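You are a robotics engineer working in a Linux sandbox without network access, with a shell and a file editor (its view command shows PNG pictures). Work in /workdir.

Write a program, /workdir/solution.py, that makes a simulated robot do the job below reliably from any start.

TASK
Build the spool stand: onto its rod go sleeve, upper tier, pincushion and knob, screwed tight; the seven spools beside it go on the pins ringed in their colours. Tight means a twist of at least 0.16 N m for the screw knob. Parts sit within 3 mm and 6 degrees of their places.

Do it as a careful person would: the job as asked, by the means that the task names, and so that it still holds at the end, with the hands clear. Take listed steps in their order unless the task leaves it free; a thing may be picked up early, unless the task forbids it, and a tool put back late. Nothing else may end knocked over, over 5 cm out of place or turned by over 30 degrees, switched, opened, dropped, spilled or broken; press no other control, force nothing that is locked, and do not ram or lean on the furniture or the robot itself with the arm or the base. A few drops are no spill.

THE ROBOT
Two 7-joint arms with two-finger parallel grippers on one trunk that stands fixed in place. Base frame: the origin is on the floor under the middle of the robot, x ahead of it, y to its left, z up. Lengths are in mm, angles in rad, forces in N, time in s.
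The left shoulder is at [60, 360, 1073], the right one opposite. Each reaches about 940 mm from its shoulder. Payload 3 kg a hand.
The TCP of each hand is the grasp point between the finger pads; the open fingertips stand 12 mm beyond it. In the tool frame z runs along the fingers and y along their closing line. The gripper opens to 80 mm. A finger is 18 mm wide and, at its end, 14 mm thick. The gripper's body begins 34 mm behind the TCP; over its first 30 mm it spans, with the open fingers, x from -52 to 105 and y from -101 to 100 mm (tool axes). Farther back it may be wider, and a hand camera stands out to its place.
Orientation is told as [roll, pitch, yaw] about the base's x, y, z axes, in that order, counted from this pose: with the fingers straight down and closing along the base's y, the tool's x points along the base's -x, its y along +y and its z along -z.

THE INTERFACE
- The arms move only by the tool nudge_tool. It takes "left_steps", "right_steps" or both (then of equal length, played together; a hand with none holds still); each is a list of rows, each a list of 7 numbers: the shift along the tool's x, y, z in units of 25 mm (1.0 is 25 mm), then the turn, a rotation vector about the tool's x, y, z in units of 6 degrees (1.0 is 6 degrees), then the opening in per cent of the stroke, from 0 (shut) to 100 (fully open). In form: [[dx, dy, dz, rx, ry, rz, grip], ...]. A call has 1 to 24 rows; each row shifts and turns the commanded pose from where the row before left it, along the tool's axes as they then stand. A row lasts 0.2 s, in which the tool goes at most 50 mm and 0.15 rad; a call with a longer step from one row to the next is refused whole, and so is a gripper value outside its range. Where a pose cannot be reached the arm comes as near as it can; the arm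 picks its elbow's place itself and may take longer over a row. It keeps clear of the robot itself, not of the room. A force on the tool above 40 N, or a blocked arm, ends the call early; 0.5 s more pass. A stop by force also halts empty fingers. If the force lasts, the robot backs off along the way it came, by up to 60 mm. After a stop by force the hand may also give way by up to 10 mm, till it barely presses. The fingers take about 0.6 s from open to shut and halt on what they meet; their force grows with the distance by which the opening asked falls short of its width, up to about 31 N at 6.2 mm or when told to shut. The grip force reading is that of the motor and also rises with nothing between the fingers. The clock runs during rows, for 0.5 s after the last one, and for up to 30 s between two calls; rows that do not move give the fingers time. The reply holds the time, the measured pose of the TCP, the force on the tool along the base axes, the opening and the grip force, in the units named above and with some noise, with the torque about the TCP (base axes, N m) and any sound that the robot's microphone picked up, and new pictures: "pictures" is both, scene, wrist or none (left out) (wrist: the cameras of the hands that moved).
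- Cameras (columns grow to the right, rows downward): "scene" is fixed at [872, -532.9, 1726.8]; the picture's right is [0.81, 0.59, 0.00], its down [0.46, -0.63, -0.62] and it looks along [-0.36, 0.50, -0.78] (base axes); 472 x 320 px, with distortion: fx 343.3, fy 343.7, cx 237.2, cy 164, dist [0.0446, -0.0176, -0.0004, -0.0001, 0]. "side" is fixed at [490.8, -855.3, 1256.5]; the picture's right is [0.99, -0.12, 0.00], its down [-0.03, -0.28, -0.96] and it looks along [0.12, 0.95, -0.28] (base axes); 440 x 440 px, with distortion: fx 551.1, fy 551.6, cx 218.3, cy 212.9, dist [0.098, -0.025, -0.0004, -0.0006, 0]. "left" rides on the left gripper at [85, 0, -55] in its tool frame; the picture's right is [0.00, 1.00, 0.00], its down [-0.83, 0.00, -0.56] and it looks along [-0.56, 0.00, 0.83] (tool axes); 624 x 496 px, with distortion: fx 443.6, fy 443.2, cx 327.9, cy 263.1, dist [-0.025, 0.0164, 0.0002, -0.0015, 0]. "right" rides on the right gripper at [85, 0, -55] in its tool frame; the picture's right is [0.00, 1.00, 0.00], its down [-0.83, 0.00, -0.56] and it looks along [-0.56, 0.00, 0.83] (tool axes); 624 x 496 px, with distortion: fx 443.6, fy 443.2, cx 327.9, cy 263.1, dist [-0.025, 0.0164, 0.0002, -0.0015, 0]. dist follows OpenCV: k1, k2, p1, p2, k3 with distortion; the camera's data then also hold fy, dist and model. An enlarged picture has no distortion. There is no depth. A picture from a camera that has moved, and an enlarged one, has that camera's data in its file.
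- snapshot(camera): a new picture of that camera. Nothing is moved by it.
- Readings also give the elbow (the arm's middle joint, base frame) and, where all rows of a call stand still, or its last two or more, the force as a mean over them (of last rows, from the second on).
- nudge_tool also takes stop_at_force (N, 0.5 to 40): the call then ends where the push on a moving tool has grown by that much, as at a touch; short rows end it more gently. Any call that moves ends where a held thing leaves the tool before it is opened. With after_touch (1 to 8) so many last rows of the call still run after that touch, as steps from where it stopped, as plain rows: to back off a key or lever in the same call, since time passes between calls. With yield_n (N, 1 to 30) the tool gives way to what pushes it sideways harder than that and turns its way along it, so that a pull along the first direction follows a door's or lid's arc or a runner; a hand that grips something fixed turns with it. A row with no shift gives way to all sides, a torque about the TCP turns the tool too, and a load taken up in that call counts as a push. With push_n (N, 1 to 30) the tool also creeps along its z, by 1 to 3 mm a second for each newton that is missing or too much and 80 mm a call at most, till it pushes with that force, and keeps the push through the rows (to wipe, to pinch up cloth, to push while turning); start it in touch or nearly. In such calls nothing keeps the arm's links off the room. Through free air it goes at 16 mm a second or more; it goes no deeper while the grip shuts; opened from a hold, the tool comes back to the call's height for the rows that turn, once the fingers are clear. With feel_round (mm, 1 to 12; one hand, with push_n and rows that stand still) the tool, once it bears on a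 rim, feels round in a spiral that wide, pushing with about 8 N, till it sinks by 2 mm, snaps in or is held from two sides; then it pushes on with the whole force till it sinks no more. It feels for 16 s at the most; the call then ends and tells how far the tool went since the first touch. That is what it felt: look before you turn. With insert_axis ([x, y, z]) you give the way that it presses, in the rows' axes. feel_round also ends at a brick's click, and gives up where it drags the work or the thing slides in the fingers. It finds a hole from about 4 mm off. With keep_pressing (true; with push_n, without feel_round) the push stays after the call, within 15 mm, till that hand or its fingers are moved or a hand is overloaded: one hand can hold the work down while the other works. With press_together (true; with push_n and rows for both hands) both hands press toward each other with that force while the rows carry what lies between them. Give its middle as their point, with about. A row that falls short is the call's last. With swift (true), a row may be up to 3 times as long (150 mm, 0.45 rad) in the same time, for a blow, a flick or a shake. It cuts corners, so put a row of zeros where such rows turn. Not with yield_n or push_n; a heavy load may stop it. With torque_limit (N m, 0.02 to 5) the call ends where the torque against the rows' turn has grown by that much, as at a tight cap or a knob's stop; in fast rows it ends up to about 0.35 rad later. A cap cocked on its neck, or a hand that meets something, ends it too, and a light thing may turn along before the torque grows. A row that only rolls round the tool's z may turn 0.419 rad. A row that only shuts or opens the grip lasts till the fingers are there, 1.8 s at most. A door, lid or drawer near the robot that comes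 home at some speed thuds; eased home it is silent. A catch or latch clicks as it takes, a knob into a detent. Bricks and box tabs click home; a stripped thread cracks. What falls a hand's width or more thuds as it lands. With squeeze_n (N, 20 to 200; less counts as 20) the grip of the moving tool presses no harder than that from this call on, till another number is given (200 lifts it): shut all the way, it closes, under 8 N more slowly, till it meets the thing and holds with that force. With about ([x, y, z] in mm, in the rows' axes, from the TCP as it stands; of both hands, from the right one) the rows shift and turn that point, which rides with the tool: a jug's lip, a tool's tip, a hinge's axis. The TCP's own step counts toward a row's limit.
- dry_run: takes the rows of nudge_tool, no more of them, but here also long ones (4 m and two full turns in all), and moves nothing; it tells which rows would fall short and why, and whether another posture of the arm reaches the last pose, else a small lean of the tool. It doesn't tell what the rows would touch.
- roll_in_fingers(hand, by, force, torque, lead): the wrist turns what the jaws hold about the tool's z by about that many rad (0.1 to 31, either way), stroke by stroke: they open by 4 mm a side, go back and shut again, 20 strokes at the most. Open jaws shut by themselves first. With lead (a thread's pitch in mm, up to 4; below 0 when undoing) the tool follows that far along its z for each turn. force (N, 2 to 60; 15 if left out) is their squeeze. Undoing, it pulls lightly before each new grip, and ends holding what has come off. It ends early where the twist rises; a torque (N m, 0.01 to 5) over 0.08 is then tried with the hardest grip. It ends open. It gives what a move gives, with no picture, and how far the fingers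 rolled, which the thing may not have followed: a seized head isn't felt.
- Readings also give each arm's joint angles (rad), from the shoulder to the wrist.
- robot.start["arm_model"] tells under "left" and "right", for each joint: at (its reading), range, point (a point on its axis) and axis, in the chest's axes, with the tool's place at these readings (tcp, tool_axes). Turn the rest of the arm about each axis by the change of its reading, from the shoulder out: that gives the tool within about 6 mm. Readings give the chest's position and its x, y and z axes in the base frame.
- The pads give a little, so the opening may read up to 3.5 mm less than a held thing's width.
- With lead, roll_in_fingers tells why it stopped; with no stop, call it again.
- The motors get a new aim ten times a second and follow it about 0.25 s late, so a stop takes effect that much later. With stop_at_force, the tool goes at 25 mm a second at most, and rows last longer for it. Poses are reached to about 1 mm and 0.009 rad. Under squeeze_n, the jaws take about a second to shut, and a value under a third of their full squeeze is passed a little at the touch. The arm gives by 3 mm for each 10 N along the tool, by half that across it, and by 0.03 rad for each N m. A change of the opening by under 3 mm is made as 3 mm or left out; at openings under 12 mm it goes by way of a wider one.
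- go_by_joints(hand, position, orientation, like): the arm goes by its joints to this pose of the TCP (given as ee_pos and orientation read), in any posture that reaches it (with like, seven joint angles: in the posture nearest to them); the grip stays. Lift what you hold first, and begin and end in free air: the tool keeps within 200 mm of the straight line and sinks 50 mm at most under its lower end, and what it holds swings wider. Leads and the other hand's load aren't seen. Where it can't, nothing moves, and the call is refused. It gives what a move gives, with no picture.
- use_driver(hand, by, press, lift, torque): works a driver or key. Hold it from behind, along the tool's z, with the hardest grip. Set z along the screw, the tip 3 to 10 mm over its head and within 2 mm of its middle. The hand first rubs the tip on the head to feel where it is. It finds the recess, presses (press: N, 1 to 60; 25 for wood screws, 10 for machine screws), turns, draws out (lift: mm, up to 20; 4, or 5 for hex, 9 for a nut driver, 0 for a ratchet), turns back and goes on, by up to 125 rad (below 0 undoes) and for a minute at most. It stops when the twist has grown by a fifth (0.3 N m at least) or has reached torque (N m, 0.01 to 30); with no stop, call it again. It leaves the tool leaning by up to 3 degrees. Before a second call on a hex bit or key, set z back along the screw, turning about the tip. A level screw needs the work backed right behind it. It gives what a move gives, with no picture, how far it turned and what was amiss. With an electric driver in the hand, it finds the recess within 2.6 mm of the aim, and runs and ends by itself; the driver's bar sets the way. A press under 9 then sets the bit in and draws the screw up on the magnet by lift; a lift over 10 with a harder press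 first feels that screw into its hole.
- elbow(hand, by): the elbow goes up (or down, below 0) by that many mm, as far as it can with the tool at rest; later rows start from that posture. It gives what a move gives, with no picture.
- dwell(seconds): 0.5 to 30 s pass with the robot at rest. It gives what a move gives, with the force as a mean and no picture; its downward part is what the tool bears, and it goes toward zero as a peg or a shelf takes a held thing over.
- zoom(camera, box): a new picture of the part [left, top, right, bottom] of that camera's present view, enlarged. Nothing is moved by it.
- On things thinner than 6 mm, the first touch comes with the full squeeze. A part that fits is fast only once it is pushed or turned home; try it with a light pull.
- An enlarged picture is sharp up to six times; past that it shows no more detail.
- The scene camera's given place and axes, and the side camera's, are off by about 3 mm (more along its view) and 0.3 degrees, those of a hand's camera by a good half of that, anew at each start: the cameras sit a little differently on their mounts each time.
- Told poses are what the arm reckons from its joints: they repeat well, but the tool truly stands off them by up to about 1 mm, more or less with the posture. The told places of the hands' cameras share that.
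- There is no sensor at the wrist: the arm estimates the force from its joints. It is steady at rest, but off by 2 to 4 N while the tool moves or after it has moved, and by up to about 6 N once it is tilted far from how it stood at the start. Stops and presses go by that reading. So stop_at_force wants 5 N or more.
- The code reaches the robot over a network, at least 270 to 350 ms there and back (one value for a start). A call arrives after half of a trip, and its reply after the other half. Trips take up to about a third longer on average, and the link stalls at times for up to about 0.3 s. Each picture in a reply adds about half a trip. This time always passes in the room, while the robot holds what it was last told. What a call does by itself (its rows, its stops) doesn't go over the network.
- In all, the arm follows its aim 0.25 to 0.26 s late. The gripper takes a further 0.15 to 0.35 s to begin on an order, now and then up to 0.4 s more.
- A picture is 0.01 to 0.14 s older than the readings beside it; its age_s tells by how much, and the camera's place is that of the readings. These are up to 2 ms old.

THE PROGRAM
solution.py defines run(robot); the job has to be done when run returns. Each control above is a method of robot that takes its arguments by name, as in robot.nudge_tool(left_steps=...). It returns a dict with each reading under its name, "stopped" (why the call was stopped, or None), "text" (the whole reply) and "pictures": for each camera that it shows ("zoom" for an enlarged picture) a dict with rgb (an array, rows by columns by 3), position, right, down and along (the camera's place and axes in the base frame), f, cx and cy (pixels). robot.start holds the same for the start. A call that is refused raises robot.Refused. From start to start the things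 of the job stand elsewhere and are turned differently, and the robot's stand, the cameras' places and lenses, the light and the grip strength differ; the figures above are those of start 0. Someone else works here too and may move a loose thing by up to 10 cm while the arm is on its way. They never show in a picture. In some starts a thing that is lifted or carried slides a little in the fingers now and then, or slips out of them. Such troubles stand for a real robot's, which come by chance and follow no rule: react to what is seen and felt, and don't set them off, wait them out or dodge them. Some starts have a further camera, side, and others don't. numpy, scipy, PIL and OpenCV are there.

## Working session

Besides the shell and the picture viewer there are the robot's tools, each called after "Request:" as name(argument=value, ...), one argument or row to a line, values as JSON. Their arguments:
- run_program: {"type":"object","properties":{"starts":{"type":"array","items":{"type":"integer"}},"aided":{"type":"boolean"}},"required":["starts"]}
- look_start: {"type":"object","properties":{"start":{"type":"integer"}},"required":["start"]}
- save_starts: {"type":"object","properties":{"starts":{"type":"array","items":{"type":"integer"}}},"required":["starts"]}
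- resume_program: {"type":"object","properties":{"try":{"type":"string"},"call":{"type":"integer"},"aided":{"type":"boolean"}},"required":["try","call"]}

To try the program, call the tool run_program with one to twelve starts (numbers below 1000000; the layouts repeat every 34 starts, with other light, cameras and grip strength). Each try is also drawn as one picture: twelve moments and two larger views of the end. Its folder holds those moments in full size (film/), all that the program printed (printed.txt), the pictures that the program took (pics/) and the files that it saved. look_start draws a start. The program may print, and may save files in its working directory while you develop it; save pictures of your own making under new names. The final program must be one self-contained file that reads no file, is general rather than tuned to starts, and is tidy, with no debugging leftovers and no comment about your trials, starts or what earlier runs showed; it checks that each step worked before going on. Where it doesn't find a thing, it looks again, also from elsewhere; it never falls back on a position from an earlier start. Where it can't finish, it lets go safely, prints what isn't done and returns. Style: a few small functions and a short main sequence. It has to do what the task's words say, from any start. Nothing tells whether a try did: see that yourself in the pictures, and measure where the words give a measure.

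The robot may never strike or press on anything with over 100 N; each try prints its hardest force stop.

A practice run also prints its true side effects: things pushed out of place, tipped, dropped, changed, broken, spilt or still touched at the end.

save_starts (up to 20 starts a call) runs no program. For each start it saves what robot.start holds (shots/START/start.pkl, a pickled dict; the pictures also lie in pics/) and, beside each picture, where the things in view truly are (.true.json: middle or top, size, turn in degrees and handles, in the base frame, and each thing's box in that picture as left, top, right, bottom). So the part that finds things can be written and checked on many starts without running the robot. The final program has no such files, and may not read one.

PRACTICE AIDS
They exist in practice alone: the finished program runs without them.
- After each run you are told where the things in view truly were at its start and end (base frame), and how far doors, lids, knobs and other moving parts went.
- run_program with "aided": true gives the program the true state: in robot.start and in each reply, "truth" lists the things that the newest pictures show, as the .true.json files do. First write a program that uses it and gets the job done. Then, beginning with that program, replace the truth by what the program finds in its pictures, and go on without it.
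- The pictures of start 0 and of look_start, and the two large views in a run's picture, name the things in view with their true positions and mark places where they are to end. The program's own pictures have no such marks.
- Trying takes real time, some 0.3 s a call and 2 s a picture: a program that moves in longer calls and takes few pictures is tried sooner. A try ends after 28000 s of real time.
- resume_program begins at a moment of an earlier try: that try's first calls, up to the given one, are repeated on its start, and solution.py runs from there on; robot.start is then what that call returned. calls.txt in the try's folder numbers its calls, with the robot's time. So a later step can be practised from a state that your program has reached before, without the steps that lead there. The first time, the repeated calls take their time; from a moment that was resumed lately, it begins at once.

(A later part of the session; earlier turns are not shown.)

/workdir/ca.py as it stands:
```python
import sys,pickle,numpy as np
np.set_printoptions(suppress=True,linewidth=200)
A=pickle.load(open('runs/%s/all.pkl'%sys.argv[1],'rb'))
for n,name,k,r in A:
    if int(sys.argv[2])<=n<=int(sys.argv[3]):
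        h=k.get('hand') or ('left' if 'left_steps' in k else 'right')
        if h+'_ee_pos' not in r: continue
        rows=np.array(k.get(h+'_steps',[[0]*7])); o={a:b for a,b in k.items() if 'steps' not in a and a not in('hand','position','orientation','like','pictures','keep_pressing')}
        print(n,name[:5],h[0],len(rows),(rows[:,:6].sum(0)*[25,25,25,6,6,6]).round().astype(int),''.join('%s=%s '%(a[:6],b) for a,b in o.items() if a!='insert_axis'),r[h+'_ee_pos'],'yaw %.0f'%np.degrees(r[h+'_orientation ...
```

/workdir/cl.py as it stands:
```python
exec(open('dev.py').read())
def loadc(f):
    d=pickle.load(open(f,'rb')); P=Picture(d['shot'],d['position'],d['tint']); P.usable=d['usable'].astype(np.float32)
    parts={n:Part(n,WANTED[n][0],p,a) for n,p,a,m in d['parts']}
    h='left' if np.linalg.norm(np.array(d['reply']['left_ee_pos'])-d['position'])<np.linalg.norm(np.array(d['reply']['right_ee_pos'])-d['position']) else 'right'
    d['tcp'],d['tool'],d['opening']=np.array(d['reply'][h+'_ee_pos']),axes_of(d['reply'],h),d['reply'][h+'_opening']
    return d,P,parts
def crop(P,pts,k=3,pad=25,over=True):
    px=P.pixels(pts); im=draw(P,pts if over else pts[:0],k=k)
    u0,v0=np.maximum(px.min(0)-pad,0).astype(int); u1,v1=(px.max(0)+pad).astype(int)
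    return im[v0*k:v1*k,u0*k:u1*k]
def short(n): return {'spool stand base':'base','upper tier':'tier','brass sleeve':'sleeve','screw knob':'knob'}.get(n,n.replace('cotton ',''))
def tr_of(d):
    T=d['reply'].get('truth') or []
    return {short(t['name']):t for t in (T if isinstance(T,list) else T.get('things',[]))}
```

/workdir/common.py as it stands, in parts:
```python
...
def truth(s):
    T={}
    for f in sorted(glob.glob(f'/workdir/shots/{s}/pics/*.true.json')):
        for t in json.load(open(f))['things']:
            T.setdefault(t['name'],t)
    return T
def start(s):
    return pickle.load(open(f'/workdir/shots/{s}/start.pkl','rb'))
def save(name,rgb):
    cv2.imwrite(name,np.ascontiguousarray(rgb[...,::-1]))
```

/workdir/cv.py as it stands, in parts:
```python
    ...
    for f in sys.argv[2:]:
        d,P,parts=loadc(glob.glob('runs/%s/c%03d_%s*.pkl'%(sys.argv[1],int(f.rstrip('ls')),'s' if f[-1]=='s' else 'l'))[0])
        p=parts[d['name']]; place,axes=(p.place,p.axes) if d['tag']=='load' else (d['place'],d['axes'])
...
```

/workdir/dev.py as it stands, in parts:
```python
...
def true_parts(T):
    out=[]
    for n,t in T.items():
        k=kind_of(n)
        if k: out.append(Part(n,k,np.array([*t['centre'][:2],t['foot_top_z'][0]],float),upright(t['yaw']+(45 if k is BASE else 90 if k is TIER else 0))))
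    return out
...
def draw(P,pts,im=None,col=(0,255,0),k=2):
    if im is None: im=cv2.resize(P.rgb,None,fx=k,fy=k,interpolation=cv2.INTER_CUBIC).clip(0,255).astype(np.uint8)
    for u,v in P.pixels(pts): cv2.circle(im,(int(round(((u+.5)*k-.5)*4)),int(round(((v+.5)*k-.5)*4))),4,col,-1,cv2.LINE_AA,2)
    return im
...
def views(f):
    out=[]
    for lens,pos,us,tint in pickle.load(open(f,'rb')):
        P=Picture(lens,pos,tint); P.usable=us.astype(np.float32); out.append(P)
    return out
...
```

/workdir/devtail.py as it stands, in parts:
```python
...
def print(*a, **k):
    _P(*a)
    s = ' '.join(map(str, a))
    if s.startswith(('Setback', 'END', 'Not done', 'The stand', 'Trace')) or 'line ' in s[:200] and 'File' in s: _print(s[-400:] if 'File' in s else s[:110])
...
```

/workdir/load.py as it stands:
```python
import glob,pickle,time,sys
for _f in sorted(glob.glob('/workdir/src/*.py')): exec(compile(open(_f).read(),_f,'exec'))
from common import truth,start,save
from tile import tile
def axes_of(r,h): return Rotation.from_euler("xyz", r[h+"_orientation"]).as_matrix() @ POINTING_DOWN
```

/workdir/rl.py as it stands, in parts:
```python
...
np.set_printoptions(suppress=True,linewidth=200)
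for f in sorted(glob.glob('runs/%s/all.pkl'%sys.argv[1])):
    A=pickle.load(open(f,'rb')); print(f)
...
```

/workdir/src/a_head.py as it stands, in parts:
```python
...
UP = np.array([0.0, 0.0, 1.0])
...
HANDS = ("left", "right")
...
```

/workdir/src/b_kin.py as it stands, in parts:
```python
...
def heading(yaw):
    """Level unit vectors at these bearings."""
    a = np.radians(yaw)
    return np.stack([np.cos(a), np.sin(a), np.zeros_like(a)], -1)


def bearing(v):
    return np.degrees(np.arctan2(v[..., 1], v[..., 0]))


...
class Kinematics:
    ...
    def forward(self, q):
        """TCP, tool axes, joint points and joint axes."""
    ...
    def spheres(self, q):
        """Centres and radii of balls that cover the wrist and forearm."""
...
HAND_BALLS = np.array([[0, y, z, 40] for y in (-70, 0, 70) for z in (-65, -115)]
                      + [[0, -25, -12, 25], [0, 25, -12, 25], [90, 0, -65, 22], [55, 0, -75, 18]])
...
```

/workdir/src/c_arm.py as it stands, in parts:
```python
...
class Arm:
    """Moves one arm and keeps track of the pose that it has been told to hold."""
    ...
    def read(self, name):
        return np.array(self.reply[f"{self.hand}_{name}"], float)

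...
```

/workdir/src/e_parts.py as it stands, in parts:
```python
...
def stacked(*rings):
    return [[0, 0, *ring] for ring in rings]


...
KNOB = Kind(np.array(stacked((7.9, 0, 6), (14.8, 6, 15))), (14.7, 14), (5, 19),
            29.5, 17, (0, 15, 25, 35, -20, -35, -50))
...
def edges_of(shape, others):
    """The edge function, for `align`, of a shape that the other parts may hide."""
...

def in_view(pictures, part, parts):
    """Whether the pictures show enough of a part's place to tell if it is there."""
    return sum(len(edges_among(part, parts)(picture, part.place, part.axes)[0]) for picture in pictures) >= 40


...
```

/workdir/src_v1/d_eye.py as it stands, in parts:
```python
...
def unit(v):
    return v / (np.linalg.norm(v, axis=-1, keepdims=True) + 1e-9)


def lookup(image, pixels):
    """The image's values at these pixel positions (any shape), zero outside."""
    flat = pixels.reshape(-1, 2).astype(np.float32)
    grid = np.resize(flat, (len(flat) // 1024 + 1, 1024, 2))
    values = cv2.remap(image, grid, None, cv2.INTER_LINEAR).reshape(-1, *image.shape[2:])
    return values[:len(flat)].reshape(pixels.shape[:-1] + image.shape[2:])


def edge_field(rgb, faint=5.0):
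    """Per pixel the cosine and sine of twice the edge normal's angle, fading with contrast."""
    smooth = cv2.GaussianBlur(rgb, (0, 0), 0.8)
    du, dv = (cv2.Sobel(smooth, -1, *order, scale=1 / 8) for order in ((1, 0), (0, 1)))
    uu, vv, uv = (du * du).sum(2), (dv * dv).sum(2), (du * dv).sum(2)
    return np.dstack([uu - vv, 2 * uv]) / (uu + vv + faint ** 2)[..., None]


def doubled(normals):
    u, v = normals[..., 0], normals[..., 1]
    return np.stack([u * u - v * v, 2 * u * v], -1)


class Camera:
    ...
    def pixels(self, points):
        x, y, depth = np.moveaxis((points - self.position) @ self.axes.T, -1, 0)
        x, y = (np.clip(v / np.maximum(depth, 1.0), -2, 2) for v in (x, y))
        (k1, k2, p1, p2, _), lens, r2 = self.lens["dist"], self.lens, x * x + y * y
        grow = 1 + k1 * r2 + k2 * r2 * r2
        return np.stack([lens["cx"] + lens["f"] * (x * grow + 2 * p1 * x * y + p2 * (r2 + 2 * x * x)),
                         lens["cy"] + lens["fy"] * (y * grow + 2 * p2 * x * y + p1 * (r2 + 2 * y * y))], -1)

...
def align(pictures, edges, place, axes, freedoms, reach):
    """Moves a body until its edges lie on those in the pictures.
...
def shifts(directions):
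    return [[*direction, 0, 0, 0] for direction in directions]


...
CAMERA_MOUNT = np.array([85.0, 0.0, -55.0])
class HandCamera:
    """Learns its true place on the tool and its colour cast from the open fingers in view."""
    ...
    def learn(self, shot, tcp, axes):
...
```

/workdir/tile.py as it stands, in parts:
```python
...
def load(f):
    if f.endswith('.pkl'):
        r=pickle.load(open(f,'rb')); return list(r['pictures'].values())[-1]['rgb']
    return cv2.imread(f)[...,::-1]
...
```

View /workdir/v/a.png

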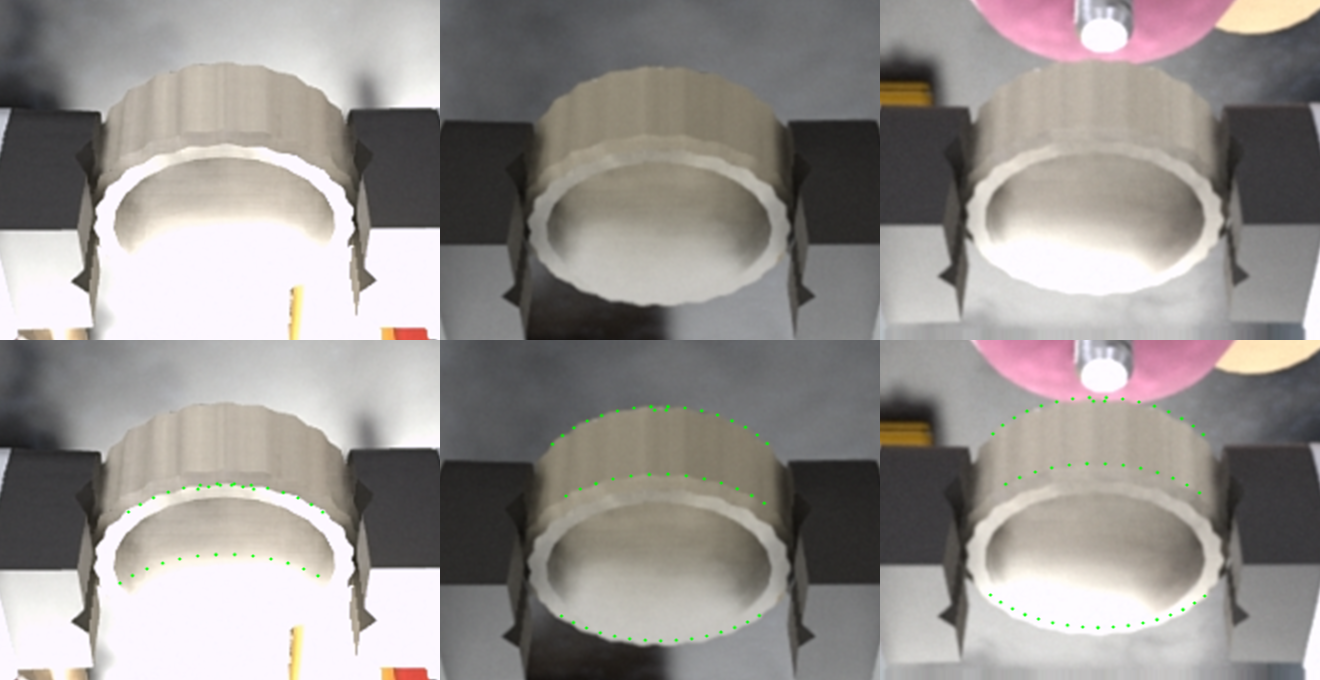

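```bash
cd /workdir && python - <<'E'
import glob,re,numpy as np
for f in sorted(glob.glob('runs/01[789]*/log.txt')):
    for l in open(f):
        m=re.search(r'(\d+) +\d+s load  (.*?) +at \[.*?\] d \[(.*?)\] tilt (\S+) share (\S+) err \[(.*?)\] truetilt (\S+)',l)
        if m and m[2]!='knob':
            d,e=(np.array(m[k].split(),float) for k in (3,6))
            if np.linalg.norm(d)>2.2 or np.linalg.norm(e)>3: print(f[5:16],m[1],m[2],'d',d,'tilt',m[4],'sh',m[5],'err',e,'tt',m[7])
E
cat > t18.py <<'E'
exec(open('cl.py').read())
D=[]
for f in sorted(glob.glob('runs/01[789]*/c*_load.pkl')):
    d=pickle.load(open(f,'rb'))
    if d['name']=='knob':
        d,P,parts=loadc(f); t=tr_of(d).get('knob')
        if t and t['tilt']<2: D.append((f,d,P,np.array([*t['centre'][:2],t['centre'][2]-9.0]),t))
print(len(D),D[0][4])
def run(shape,far=False):
    out=[]
    for f,d,P,foot,t in D:
        side=d['tool'][:,1]; swing=[[*np.cross(np.radians(side),foot-d['tcp']),*side]]
        fr=shifts([np.cross(side,UP),UP])+swing+shifts([side])
        p,a,s=align([P],edges_of(shape,[]),foot,np.eye(3),fr,[6,8,10] if far else [0.1])
        out.append([(p-foot)@np.cross(side,UP),(p-foot)[2],np.degrees(np.arccos(min(a[2,2],1))),s])
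    return np.array(out)
for rows in ([(7.9,0,6),(14.8,6,15)],[(7.9,0,6),(14.8,6,16)],[(7.9,0,6),(14.8,6,16),(12.5,16,16)],[(7.9,0,6),(14.8,6,15.5),(12.5,15.5,15.5)],[(7.9,0,6),(14.8,6,16),(12.5,16.5,16.5)],[(7.9,0,6),(14.8,6,16),(13,16,16)],[(7.9,0,6),(14.8,6.5,16.5),(12.5,16.5,16.5)],[(7.9,0,6),(14.8,6,16),(12,16,16)]):
    sh=np.array(stacked(*rows)); n,f=run(sh),run(sh,True); bad=(np.hypot(f[:,0],f[:,1])>3)
    print(rows[1:],'mean',n.mean(0).round(2),'sd',n.std(0).round(2),'min',n[:,3].min().round(2),'far bad',bad.sum(),'worst margin',(f[:,3]-n[:,3])[bad].max(initial=-1).round(2))
E
OMP_NUM_THREADS=1 python t18.py
```

```text
017_start28 210 yellow spool d [ 1.4 -1.4 -1.4] tilt 1.3 sh 0.74 err [ 0.7 -1.5 -1.8] tt 0
017_start28 298 purple spool d [ 2.2  0.2 -1.5] tilt 1.2 sh 0.72 err [ 1.2 -0.  -2.2] tt 0
017_start4/ 68 blue spool d [-2.6 -5.9 -0.1] tilt 1.6 sh 0.68 err [-0.3  0.7 -0.6] tt 1
017_start5/ 124 yellow spool d [ 2.7 -1.5 -0.4] tilt 0.1 sh 0.75 err [ 0.5 -0.5 -0.3] tt 0
018_start11 47 sleeve d [-0.2  0.2 -0.8] tilt 0.1 sh 0.91 err [  1.9 -11.2  89.4] tt 90
018_start12 157 white spool d [ 1.7  0.2 -1.5] tilt 0.7 sh 0.66 err [ 1.1 -0.9 -1. ] tt 0
018_start29 241 white spool d [3.7 0.9 0.1] tilt 0.6 sh 0.75 err [-0.2 -0.9 -1.1] tt 1
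018_start29 338 green spool d [ 1.1  1.2 -1.6] tilt 0.2 sh 0.70 err [-0.1 -0.8 -0.4] tt 1
019_start13 47 sleeve d [-0.  -0.1  0.2] tilt 0.4 sh 0.83 err [  1.3 -24.   89.3] tt 90
019_start13 128 yellow spool d [0.1 0.1 0. ] tilt 0.1 sh 0.73 err [ 0.7 -0.5 70.3] tt 0
019_start13 134 yellow spool d [0.  0.  0.2] tilt 0.2 sh 0.66 err [ 164.8 -380.8   66.8] tt 0
019_start13 187 blue spool d [0.1 0.5 0.2] tilt 0.3 sh 0.82 err [-9.7 11.7 78. ] tt 90
019_start13 328 blue spool d [ 1.  -1.3 -1.5] tilt 89.9 sh 0.80 err [ 0.1 -0.2 -0.3] tt 90
019_start13 382 blue spool d [ 1.2 -1.2 -1.5] tilt 89.8 sh 0.76 err [ 0.5  0.3 -0.1] tt 90
019_start17 123 red spool d [ 2.4  0.7 -1.2] tilt 1.4 sh 0.68 err [-0.8 -0.1 -0.7] tt 1
019_start17 207 yellow spool d [ 2.  -0.3 -1.1] tilt 0.3 sh 0.74 err [ 0.5 -0.7 -1.8] tt 0
019_start17 233 tier d [ 1.3  2.1 -1.2] tilt 0.1 sh 0.59 err [-0.2  0.5 -0.6] tt 0
019_start17 262 green spool d [-2.2 -0.7 -0.4] tilt 0.1 sh 0.74 err [-5.1 -3.1 -0.5] tt 0
019_start17 267 green spool d [ 0.2 -0.3  0.3] tilt 0.1 sh 0.60 err [-1.2 -7.3  1.2] tt 1
019_start3/ 191 blue spool d [ 1.5 -1.6 -0.6] tilt 0.0 sh 0.80 err [ 0.8 -0.7 -0. ] tt 0
019_start31 302 orange spool d [ 2.2 -0.6 -0.7] tilt 0.1 sh 0.80 err [ 0.8 -0.1 -0.4] tt 0
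58 {'name': 'screw knob', 'centre': [793.0, -235.0, 975.0], 'size': [30.0, 30.0, 19.0], 'yaw': 40.0, 'tilt': 0, 'foot_top_z': [966.0, 985.0]}
[(14.8, 6, 15)] mean [-0.25  0.04  0.44  0.62] sd [0.39 0.45 0.24 0.11] min 0.33 far bad 31 worst margin 0.29
[(14.8, 6, 16)] mean [-0.26 -0.57  1.43  0.55] sd [0.68 0.68 0.79 0.11] min 0.25 far bad 18 worst margin 0.25
[(14.8, 6, 16), (12.5, 16, 16)] mean [-1.    0.37  1.08  0.47] sd [0.87 0.85 0.96 0.07] min 0.32 far bad 17 worst margin 0.1
[(14.8, 6, 15.5), (12.5, 15.5, 15.5)] mean [ 0.1  -0.29  0.88  0.44] sd [1.   0.69 0.54 0.09] min 0.28 far bad 43 worst margin 0.26
[(14.8, 6, 16), (12.5, 16.5, 16.5)] mean [-0.33 -0.19  0.77  0.48] sd [0.61 0.88 0.55 0.08] min 0.29 far bad 21 worst margin 0.18
[(14.8, 6, 16), (13, 16, 16)] mean [-0.69  0.12  1.29  0.45] sd [1.15 0.78 0.89 0.08] min 0.26 far bad 37 worst margin 0.16
[(14.8, 6.5, 16.5), (12.5, 16.5, 16.5)] mean [-1.57  0.41  1.01  0.49] sd [0.9  0.95 0.73 0.06] min 0.37 far bad 16 worst margin 0.18
[(14.8, 6, 16), (12, 16, 16)] mean [-0.37 -0.15  1.14  0.5 ] sd [0.78 0.76 0.54 0.08] min 0.34 far bad 10 worst margin 0.13
```

```bash
cd /workdir && sed -n '/green spool.*take/,/MOVE call.*orange/p' runs/019_start17/log.txt | grep -v "way to" | cut -c1-150 | head -14; cat > t19.py <<'E'
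exec(open('t18.py').read().split('def run')[0])
rs,zs=np.arange(10,16.1,0.4),np.arange(4,19.1,0.5); S=np.zeros((2,len(rs),len(zs)))
for f,d,P,foot,t in D:
    side=d['tool'][:,1]
    p,a,s=align([P],edges_of(KNOB.shape,[]),foot,np.eye(3),shifts([np.cross(side,UP),UP,side]),[0.1])
    F=edge_field(P.rgb); c=bearing(P.position-p)
    for k,ang in enumerate((c+np.linspace(-50,50,21),c+180+np.linspace(-50,50,21))):
        o=heading(ang); pts=p+rs[:,None,None,None]*o+zs[:,None,None]*UP; px=P.pixels(pts); n=unit(P.pixels(pts+0.1*np.cross(UP,o))-px)[...,::-1]*[1,-1]
        S[k]+=(lookup(F,px)*doubled(n)).sum(-1).mean(-1)/len(D)
for k in (0,1):
    print('near' if k==0 else 'far ',' '.join('%4.1f'%z for z in zs[::1] if z<8 or z>12.9))
    for i,r in enumerate(rs):
        if round(r,1) in (11.2,11.6,12,12.4,12.8,14,14.4,14.8,15.2): print('%4.1f'%r,' '.join('%4.0f'%(100*v) for v,z in zip(S[k,i],zs) if z<8 or z>12.9))
E
OMP_NUM_THREADS=1 python t19.py | tail -20
```

```text
MOVE call 252 green spool seat right take [720. 250. 948.  38.  45.] leave [ 683.  -93. 1034.   90.   45.] cost 3
  257   576s sight green spool  at [721.8 249.5 910. ] d [-2.9 -3.7  0. ] tilt 0.0 share 0.54 err [-2.2 -2.5  0.5] truetilt 0
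  262   586s load  green spool  at [719.9 247.9 979. ] d [-2.2 -0.7 -0.4] tilt 0.1 share 0.74 err [-5.1 -3.1 -0.5] truetilt 0
  267   597s load  green spool  at [ 682.7  -89.2 1038.7] d [ 0.2 -0.3  0.3] tilt 0.1 share 0.60 err [-1.2 -7.3  1.2] truetilt 1
  267   597s sight tier         at [666.9 -53.6 988. ] d [ 0.9 -0.1  0. ] tilt 0.0 share 0.51 err [-0.1 -0.6  0. ] truetilt 0
  273   604s lowered left 31.2
   !! stopped 274 stopped in row 2 (right hand): it sank and bears again, or is held from two sides; the commanded pose is now the measured one
  275   619s lowered left -0.8
  278   623s sight tier         at [668.5 -55.5 988. ] d [ 1.6 -1.9  0. ] tilt 0.0 share 0.41 err [ 1.5 -2.5  0. ] truetilt 0
  278   623s sight green spool  at [687.  -89.8 996. ] d [-0.1 -1.2  0. ] tilt 0.0 share 0.56 err [ 0.  -4.8  0.5] truetilt 0
MOVE call 281 orange spool seat left take [551.  25. 947.   0.   0.] leave [ 688.  -23. 1033.   52.    0.] cost 1
near  4.0  4.5  5.0  5.5  6.0  6.5  7.0  7.5 13.0 13.5 14.0 14.5 15.0 15.5 16.0 16.5 17.0 17.5 18.0 18.5 19.0
11.2   -6   -7   -7   -6   -7   -7   -8   -8   24   43   23   14   52   54    3    4    1    1    3    7    7
11.6   -4   -6   -7   -6   -7   -7   -8   -8   11   33   45   15   20   64   41    2    2    1    1    4    8
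12.0    8   -5   -6   -5   -7   -7   -7   -8    4   15   42   42    7   35   67   28    4    1    1    2    5
12.4   37    3   -5   -5   -6   -7   -7   -7   11    4   20   50   32    4   48   63   24    3   -2    1    3
12.8   62   31   -1   -4   -6   -7   -7   -7   17    5    5   29   56   21    5   57   53   25    5   -1    2
14.0   18   45   70   58   11   -5   -7   -7   -6    1   22   11   -3   16   59   41   12   38   42   31   19
14.4   10   18   51   72   56    7   -6   -7   -6   -5    5   28    7   -2   25   59   32   23   43   32   27
14.8    9   11   18   54   72   52    8   -5   -6   -7   -6    9   28    4   -2   31   52   28   35   41   31
15.2    8   10   12   19   57   71   46    9   -7   -6   -7   -6   15   24    3   -0   33   38   25   41   35
far   4.0  4.5  5.0  5.5  6.0  6.5  7.0  7.5 13.0 13.5 14.0 14.5 15.0 15.5 16.0 16.5 17.0 17.5 18.0 18.5 19.0
11.2    6    7   10   13   15   18   20   22    1    3    6    8    5    6   15   21   55   64   21    4    5
11.6    6    9   12   13   16   19   20   22    1    4    7    5    5   11   19   35   65   48    7    4    6
12.0    7   11   13   14   17   20   21   21    2    5    6    4    9   17   21   55   63   20    4    5    6
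12.4    8   12   13   15   18   20   20   19    4    5    5    7   14   19   32   64   47    4    4    5    7
12.8    9   12   14   16   18   19   19   17    3    5    6   10   17   17   57   63   18    4    6    7    8
14.0   11   14   15   15   15   13   10    8   11   14   16   16   39   69   49    5    7    9    9    9    8
14.4   10   13   14   14   13   10    8    4   16   15   16   19   64   66   16    6    8    8    8    8    8
14.8    9   12   14   13   10    7    5    1   17   15   16   41   70   46    5    6    7    7    7    6    7
15.2    8   12   13   12    9    6    3   -1   15   14   24   62   63   14    4    5    6    6    6    6    7
```

```bash
cd /workdir && sed -i 's/^for rows in .*/for rows in ([(7.9,0,6),(14.8,6,15),(13.9,15.8,15.8),(12.4,16.45,16.45)],[(7.9,0,6),(14.8,6,15),(12.4,16.45,16.45)],[(7.9,0,6),(14.8,6,6.1),(13.9,6,15.8),(12.4,16.45,16.45)]):/' t18.py && OMP_NUM_THREADS=1 python t18.py | tail -3; cat > t17.py <<'E'
exec(open('cl.py').read())
from PIL import Image
ims=[]
for f in sys.argv[2:]:
    d,P,parts=loadc(glob.glob('runs/%s/c%03d_%s*.pkl'%(sys.argv[1],int(f.rstrip('ls')),'s' if f[-1]=='s' else 'l'))[0]); p=parts[d['name']]
    pts,_=edges_of(p.kind.shape,[])(P,d['place'],d['axes']); c=P.pixels(d['place']+d['axes'][:,2]*p.kind.height/2)
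    ims.append(cv2.getRectSubPix(draw(P,pts,k=2),(440,480),(2.0*c[0],2.0*c[1])))
Image.fromarray(np.hstack(ims)).save('v/a.png')
E
rm v/a.png; python t17.py 019_start17 257s 262l 267l && echo ok
```

```text
[(14.8, 6, 15), (13.9, 15.8, 15.8), (12.4, 16.45, 16.45)] mean [-0.44  0.13  0.31  0.57] sd [0.43 0.5  0.25 0.1 ] min 0.31 far bad 10 worst margin 0.32
[(14.8, 6, 15), (12.4, 16.45, 16.45)] mean [-0.38  0.13  0.54  0.6 ] sd [0.45 0.64 0.28 0.11] min 0.29 far bad 5 worst margin 0.06
[(14.8, 6, 6.1), (13.9, 6, 15.8), (12.4, 16.45, 16.45)] mean [-0.69  0.3   0.3   0.63] sd [0.47 0.53 0.32 0.07] min 0.46 far bad 10 worst margin 0.07
ok
```

View /workdir/v/a.png

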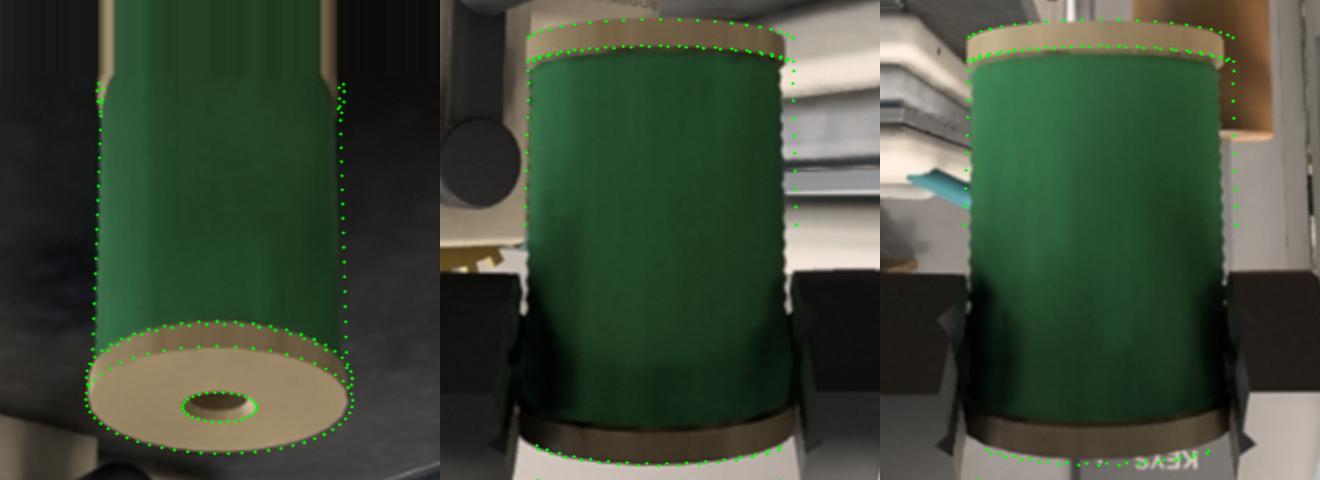

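```bash
cd /workdir && cat > t20.py <<'E'
# true mount offset from survey views (fit camera shift so that true parts align) vs learned
exec(open('cl.py').read())
for run in sorted(glob.glob('runs/%s'%sys.argv[1])):
    s=int(run.split('start')[1]); f=glob.glob(run+'/views_3?.pkl')
    if not f: continue
    V=views(f[0]); T=true_parts(truth(s%34)); line=run[5:]
    A=[x for x in pickle.load(open(run+'/all.pkl','rb')) if x[2].get('pictures')=='both'][:len(V)]
    for h in HANDS:
        est=[];learn=[];C=HandCamera()
        for P,(n,_,k,r) in zip(V,A):
            if h+'_steps' not in k: continue
            R=axes_of(r,h); tcp=np.array(r[h+'_ee_pos']); C.learn(P.lens,tcp,R); used=R.T@(P.position-tcp)-CAMERA_MOUNT
            def edges(cam,place,axes):
                e=[edges_of(p.kind.shape,[q for q in T if q is not p])(cam,p.place+place,p.axes) for p in T]
                return np.vstack([a for a,b in e]),np.vstack([b for a,b in e])
            pl,_,sh=align([P],edges,np.zeros(3),np.eye(3),shifts(2*np.eye(3)),[2,2,2])
            if sh>0.45: est.append(used-R.T@pl)
        m=np.array(C.mounts).reshape(-1,3)-CAMERA_MOUNT
        line+=' | %s n=%d learned %s sd %s true~ %s'%(h[0],len(m),np.median(m,0).round(1),m.std(0).round(1),np.median(est,0).round(1))
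    print(line,flush=True)
E
OMP_NUM_THREADS=1 python t20.py '019*' 2>&1 | sed 's/  */ /g'
```

```text
019_start13 | l n=4 learned [ 2.8 1.5 -1.7] sd [0. 0. 0.1] true~ [ 1.8 1.9 -1.5] | r n=7 learned [-0.8 1.1 -0.6] sd [0.1 0. 0.1] true~ [ 0. 3. -1.]
019_start15 | l n=6 learned [ 0.3 0.5 -1.6] sd [0.1 0. 0.1] true~ [-0.8 0.4 -2.8] | r n=5 learned [ 0.9 1.7 -1.7] sd [0. 0.1 0.1] true~ [ 0.5 0.9 -2.5]
019_start16 | l n=6 learned [-1.7 0.2 2.2] sd [0. 0.1 0. ] true~ [-1.4 0.9 1.3] | r n=5 learned [ 0.6 -0. -1.5] sd [0. 0. 0.1] true~ [-0.1 0.7 -1.4]
019_start17 | l n=5 learned [-0.8 -0.5 1.1] sd [0. 0. 0.1] true~ [-1.6 0.8 0.4] | r n=6 learned [ 0.3 0.8 -0.8] sd [0. 0.1 0.1] true~ [ 1.8 -0.3 -1.5]
019_start18 | l n=5 learned [-3.3 -0.6 3.5] sd [0.1 0. 0.1] true~ [-4.5 -0.9 3.3] | r n=6 learned [-1.5 -0.9 0.7] sd [0. 0.1 0.1] true~ [-2.6 -0.1 -0.1]
019_start19 | l n=6 learned [ 1.6 -0.5 0.5] sd [0. 0. 0.1] true~ [ 0.2 -0.5 -0.2] | r n=5 learned [-1.5 0.4 2.3] sd [0. 0.1 0. ] true~ [-1.5 -0.3 1.6]
019_start20 | l n=5 learned [ 2.5 0.8 -2. ] sd [0. 0. 0.] true~ [ 3.3 0.2 -1.5] | r n=6 learned [ 1.9 1.1 -1. ] sd [0. 0. 0.] true~ [ 2.1 -0.2 -2.6]
019_start21 | l n=10 learned [ 1.8 1.3 -1.2] sd [0. 0.1 0.1] true~ [ 1.4 1.4 -2.1] | r n=1 learned [-2.2 1.2 1. ] sd [0. 0. 0.] true~ [-6.3 0.9 1.1]
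019_start22 | l n=5 learned [ 1. -0.3 -0.1] sd [0. 0.1 0.1] true~ [ 0.6 -0.1 -0.4] | r n=6 learned [-0.7 0.6 2.9] sd [0. 0. 0.1] true~ [-1.2 -0.5 1.1]
019_start3 | l n=5 learned [ 0.2 -2. -3.4] sd [0. 0. 0.] true~ [ 0.1 -0.9 -4.9] | r n=6 learned [-1.7 -0.3 0.9] sd [0. 0. 0.] true~ [-2.9 0.4 0. ]
019_start31 | l n=5 learned [-1.6 -0.5 2. ] sd [0. 0. 0.] true~ [-0.4 -0.9 1.9] | r n=6 learned [-0.5 0.3 -1.9] sd [0. 0.1 0. ] true~ [-1.3 1.6 -2.8]
019_start7 | l n=7 learned [-0.8 0.6 -0.2] sd [0. 0. 0.1] true~ [-2. 0.1 -0.9] | r n=4 learned [-0.3 1.1 0.2] sd [0. 0. 0.] true~ [-0.3 0.4 -1.3]
```

```bash
cd /workdir && cat > t21.py <<'E'
exec(open('dev.py').read())
import types
def balls(arm,q):
    (c,),r=arm.kin.spheres(q[None]); tcp,tool,_,_=arm.kin.forward(q[None])
    return np.vstack([c,tcp[0]+HAND_BALLS[:,:3]@tool[0].T]),np.concatenate([r,HAND_BALLS[:,3]])
for run,ns in (('019_start13',[279]),('019_start22',[95,96,98,105,107]),('019_start21',[278]),('019_start16',range(146,175))):
    s=int(run.split('start')[1]); robot=types.SimpleNamespace(start=start(s)); arms=[Arm(robot,h) for h in HANDS]
    out=[]
    for n,name,k,r in pickle.load(open('runs/%s/all.pkl'%run,'rb')):
        if n in ns and 'left_joint angles' in r:
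            (a,ra),(b,rb)=[balls(x,np.array(r[x.hand+'_joint angles'])) for x in arms]
            g=(np.linalg.norm(a[:,None]-b,axis=2)-ra[:,None]-rb).min()
            if g<100: out.append('%d:%.0f'%(n,g))
    print(run,out)
arm=arms[0]
for q in ([0,-.45,0,2,0,1.59,0],[0,-.8,0,2.3,0,1.64,0],[0,-1.0,0,2.45,0,1.69,0],[0,-1.1,0,2.4,0,1.84,0],[0,-1.2,0,2.6,0,1.74,0],[0,-.9,0,2.2,0,1.84,0]):
    q=np.array(q,float); q[5]=np.pi-q[3]-q[1]; tcp,tool,pts,_=arm.kin.forward(q[None]); print(q.round(2),tcp[0].round(),'z',tool[0][:,2].round(2),'elbow',pts[0,3].round(),'wrist',pts[0,4].round())
E
OMP_NUM_THREADS=1 python t21.py
```

```text
019_start13 ['279:6']
019_start22 ['95:20', '96:12', '98:61', '105:21', '107:21']
019_start21 ['278:-3']
019_start16 ['156:2', '157:-0', '158:-0']
[ 0.   -0.45  0.    2.    0.    1.59  0.  ] [ 467.  360. 1277.] z [ 0.  0. -1.] elbow [  -3.  360. 1393.] wrist [ 379.  360. 1484.]
[ 0.   -0.8   0.    2.3   0.    1.64  0.  ] [ 356.  360. 1255.] z [ 0. -0. -1.] elbow [-109.  360. 1352.] wrist [ 268.  360. 1462.]
[ 0.   -1.    0.    2.45  0.    1.69  0.  ] [ 298.  360. 1234.] z [ 0. -0. -1.] elbow [-161.  360. 1313.] wrist [ 210.  360. 1441.]
[ 0.   -1.1   0.    2.4   0.    1.84  0.  ] [ 252.  360. 1265.] z [ 0.  0. -1.] elbow [-184.  360. 1290.] wrist [ 164.  360. 1472.]
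[ 0.   -1.2   0.    2.6   0.    1.74  0.  ] [ 248.  360. 1204.] z [ 0. -0. -1.] elbow [-205.  360. 1264.] wrist [ 160.  360. 1411.]
[ 0.   -0.9   0.    2.2   0.    1.84  0.  ] [ 300.  360. 1309.] z [ 0.  0. -1.] elbow [-136.  360. 1334.] wrist [ 212.  360. 1516.]
```

```bash
cd /workdir && sed -n '/call 118 yellow/,/call 1[45]. /p;/call 221 blue/,/^scene/p' runs/019_start13/log.txt | grep -v "way to" | cut -c1-150; python ca.py 019_start13 228 233 | cut -c1-170; grep -B3 -A3 "left the tool" runs/019_start17/log.txt runs/019_start31/log.txt | cut -c18-170 | grep -v "way to"; grep -h "^scene" runs/019_start17/log.txt | cut -c1-260
```

```text
MOVE call 118 yellow spool seat right take [578. 153. 947.  30.  10.] leave [ 742. -229.  971.   82.   10.] cost 2
  123   314s sight yellow spool at [577.9 152.5 910. ] d [ 0.3 -0.5  0. ] tilt 0.0 share 0.83 err [ 0.9 -0.5  0.5] truetilt 0
  128   324s load  yellow spool at [577.7 152.5 979.8] d [0.1 0.1 0. ] tilt 0.1 share 0.73 err [ 0.7 -0.5 70.3] truetilt 0
  134   341s load  yellow spool at [ 741.8 -227.8  976.3] d [0.  0.  0.2] tilt 0.2 share 0.66 err [ 164.8 -380.8   66.8] truetilt 0
  134   341s sight base         at [ 712.1 -192.7  910. ] d [ 0.1 -0.7  0. ] tilt 0.0 share 0.73 err [0.1 0.3 0. ] truetilt 0
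  140   351s lowered left -0.1
   !! MOVED sleeve [713.0, -189.0, 1121.0] -> [712.0, -192.0, 961.0] tilt 180 call 143
  143   355s sight base         at [ 712.1 -192.9  910. ] d [ 0.  -0.2  0. ] tilt 0.0 share 0.69 err [0.1 0.1 0. ] truetilt 0
  143   355s sight yellow spool at [ 741.3 -230.1  934. ] d [ 0.  -0.3  0. ] tilt 0.0 share 0.75 err [ 0.3 -0.1  0.5] truetilt 0
MOVE call 147 white spool seat right take [767.  39. 947. 165. -20.] leave [ 749. -164.  971.   75.  -20.] cost 5
MOVE call 221 blue spool seat left take [726. -81. 932. -53.  20.] leave [ 670. -222.  972. -165.  -70.] cost 6
  226   564s sight blue spool   at [ 748.6 -111.5  926. ] d [-1.  -0.1  0. ] tilt 90.0 share 0.77 err [-1.1  1.4  1. ] truetilt 90
   !! stopped 230 stopped in row 7 (left hand): the held thing left the tool; the commanded pose is now the measured one
Setback: stopped in row 7 (left hand): the held thing left the tool; the commanded pose is now the measured one
scene 267 12 base [ 712. -191.] slee^ [ 712. -191.] yell^ [ 742. -228.] whit^ [ 749. -162.] tier [ 704. -456.] pinc [ 573. -192.] red  [569.  15.] ora
228 nudge l 2 [24  0 66  0  0  0] stop_a=6.0  [725.9, -80.6, 932.4] yaw -53 F [-0.5, 0.3, 0.8] T 0.02 op 40.0  
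229 nudge l 1 [0 0 0 0 0 0]  [726.0, -80.5, 932.4] yaw -53 F [-0.4, 0.4, 0.8] T 0.02 op 31.3  
230 nudge l 7 [-24   0 -66   0   0   0]  [725.6, -80.1, 1001.9] yaw -53 F [-0.6, -0.3, 1.0] T -0.09 op 0.0  nd): the held thing left the tool; the commanded pose i
231 nudge l 2 [0 0 0 0 0 0]  [725.7, -80.1, 1001.8] yaw -53 F [-0.6, -0.6, 0.3] T 0.03 op 0.0  
232 nudge l 1 [0 0 0 0 0 0]  [725.7, -80.1, 1001.8] yaw -53 F [-0.7, -0.6, 0.2] T 0.02 op 40.0  
233 nudge l 20 [ 309  191 -366   -9   20  -52]  [467.7, 360.0, 1277.2] yaw 0 F [0.1, 0.3, -0.7] T -0.1 op 40.0  
log.txt-MOVE call 34 sleeve seat right take [ 789. -373.  956. -112.  -70.] leave [668. -59. 980. -90. -70.] cost 10
log.txt-   39   102s sight sleeve       at [ 791.1 -366.6  910. ] d [-0.5  0.6  0. ] tilt 0.0 share 0.76 err [0.1 0.4 0. ] truetilt 0
log.txt:   !! stopped 43 stopped in row 7 (right hand): the held thing left the tool; the commanded pose is now the measured one
log.txt:Setback: stopped in row 7 (right hand): the held thing left the tool; the commanded pose is now the measured one
log.txt-scene 81 12 base [668. -53.] tier [ 733. -211.] pinc [ 673. -430.] oran [551.  25.] yell [553. 241.] red  [601. 117.] purp [673. 149.] gree [725.
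log.txt-trim 0.0
log.txt-MOVE call 82 sleeve seat right take [ 786. -369.  956. -150.  -70.] leave [ 665.  -58.  980. -120.  -70.] cost 10

log.txt-  220   515s sight green spool  at [844.5 202.7 910. ] d [-0.4 -1.1  0. ] tilt 0.0 share 0.64 err [-1.5 -1.3  0.5] truetilt 0
log.txt:   !! stopped 225 stopped in row 9 (left hand): the held thing left the tool; the commanded pose is now the measured one
log.txt-   !! text 225 heard: thud
log.txt:Setback: stopped in row 9 (left hand): the held thing left the tool; the commanded pose is now the measured one
log.txt-scene 262 12 base [751. -80.] slee^ [751. -80.] blue^ [ 786. -112.] yell^ [783. -45.] red ^ [ 720. -114.] whit^ [715. -47.] tier^ [751. -80.] pin
log.txt-trim 0.0
log.txt-MOVE call 263 green spool seat right take [731. 179. 932.  42.  30.] leave [ 769. -120. 1033.  -75.  -60.] cost 4
scene 33 12 base [668. -53.] tier [ 733. -211.] pinc [ 673. -431.] oran [552.  27.] yell [553. 241.] red  [601. 118.] purp [673. 149.] gree [725. 253.] whit [782. 139.] blue [784.  17.] knob [ 595. -201.] slee [ 792. -367.]
scene 81 12 base [668. -53.] tier [ 733. -211.] pinc [ 673. -430.] oran [551.  25.] yell [553. 241.] red  [601. 117.] purp [673. 149.] gree [725. 253.] whit [782. 139.] blue [784.  18.] knob [ 595. -202.] slee [ 791. -366.]
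```

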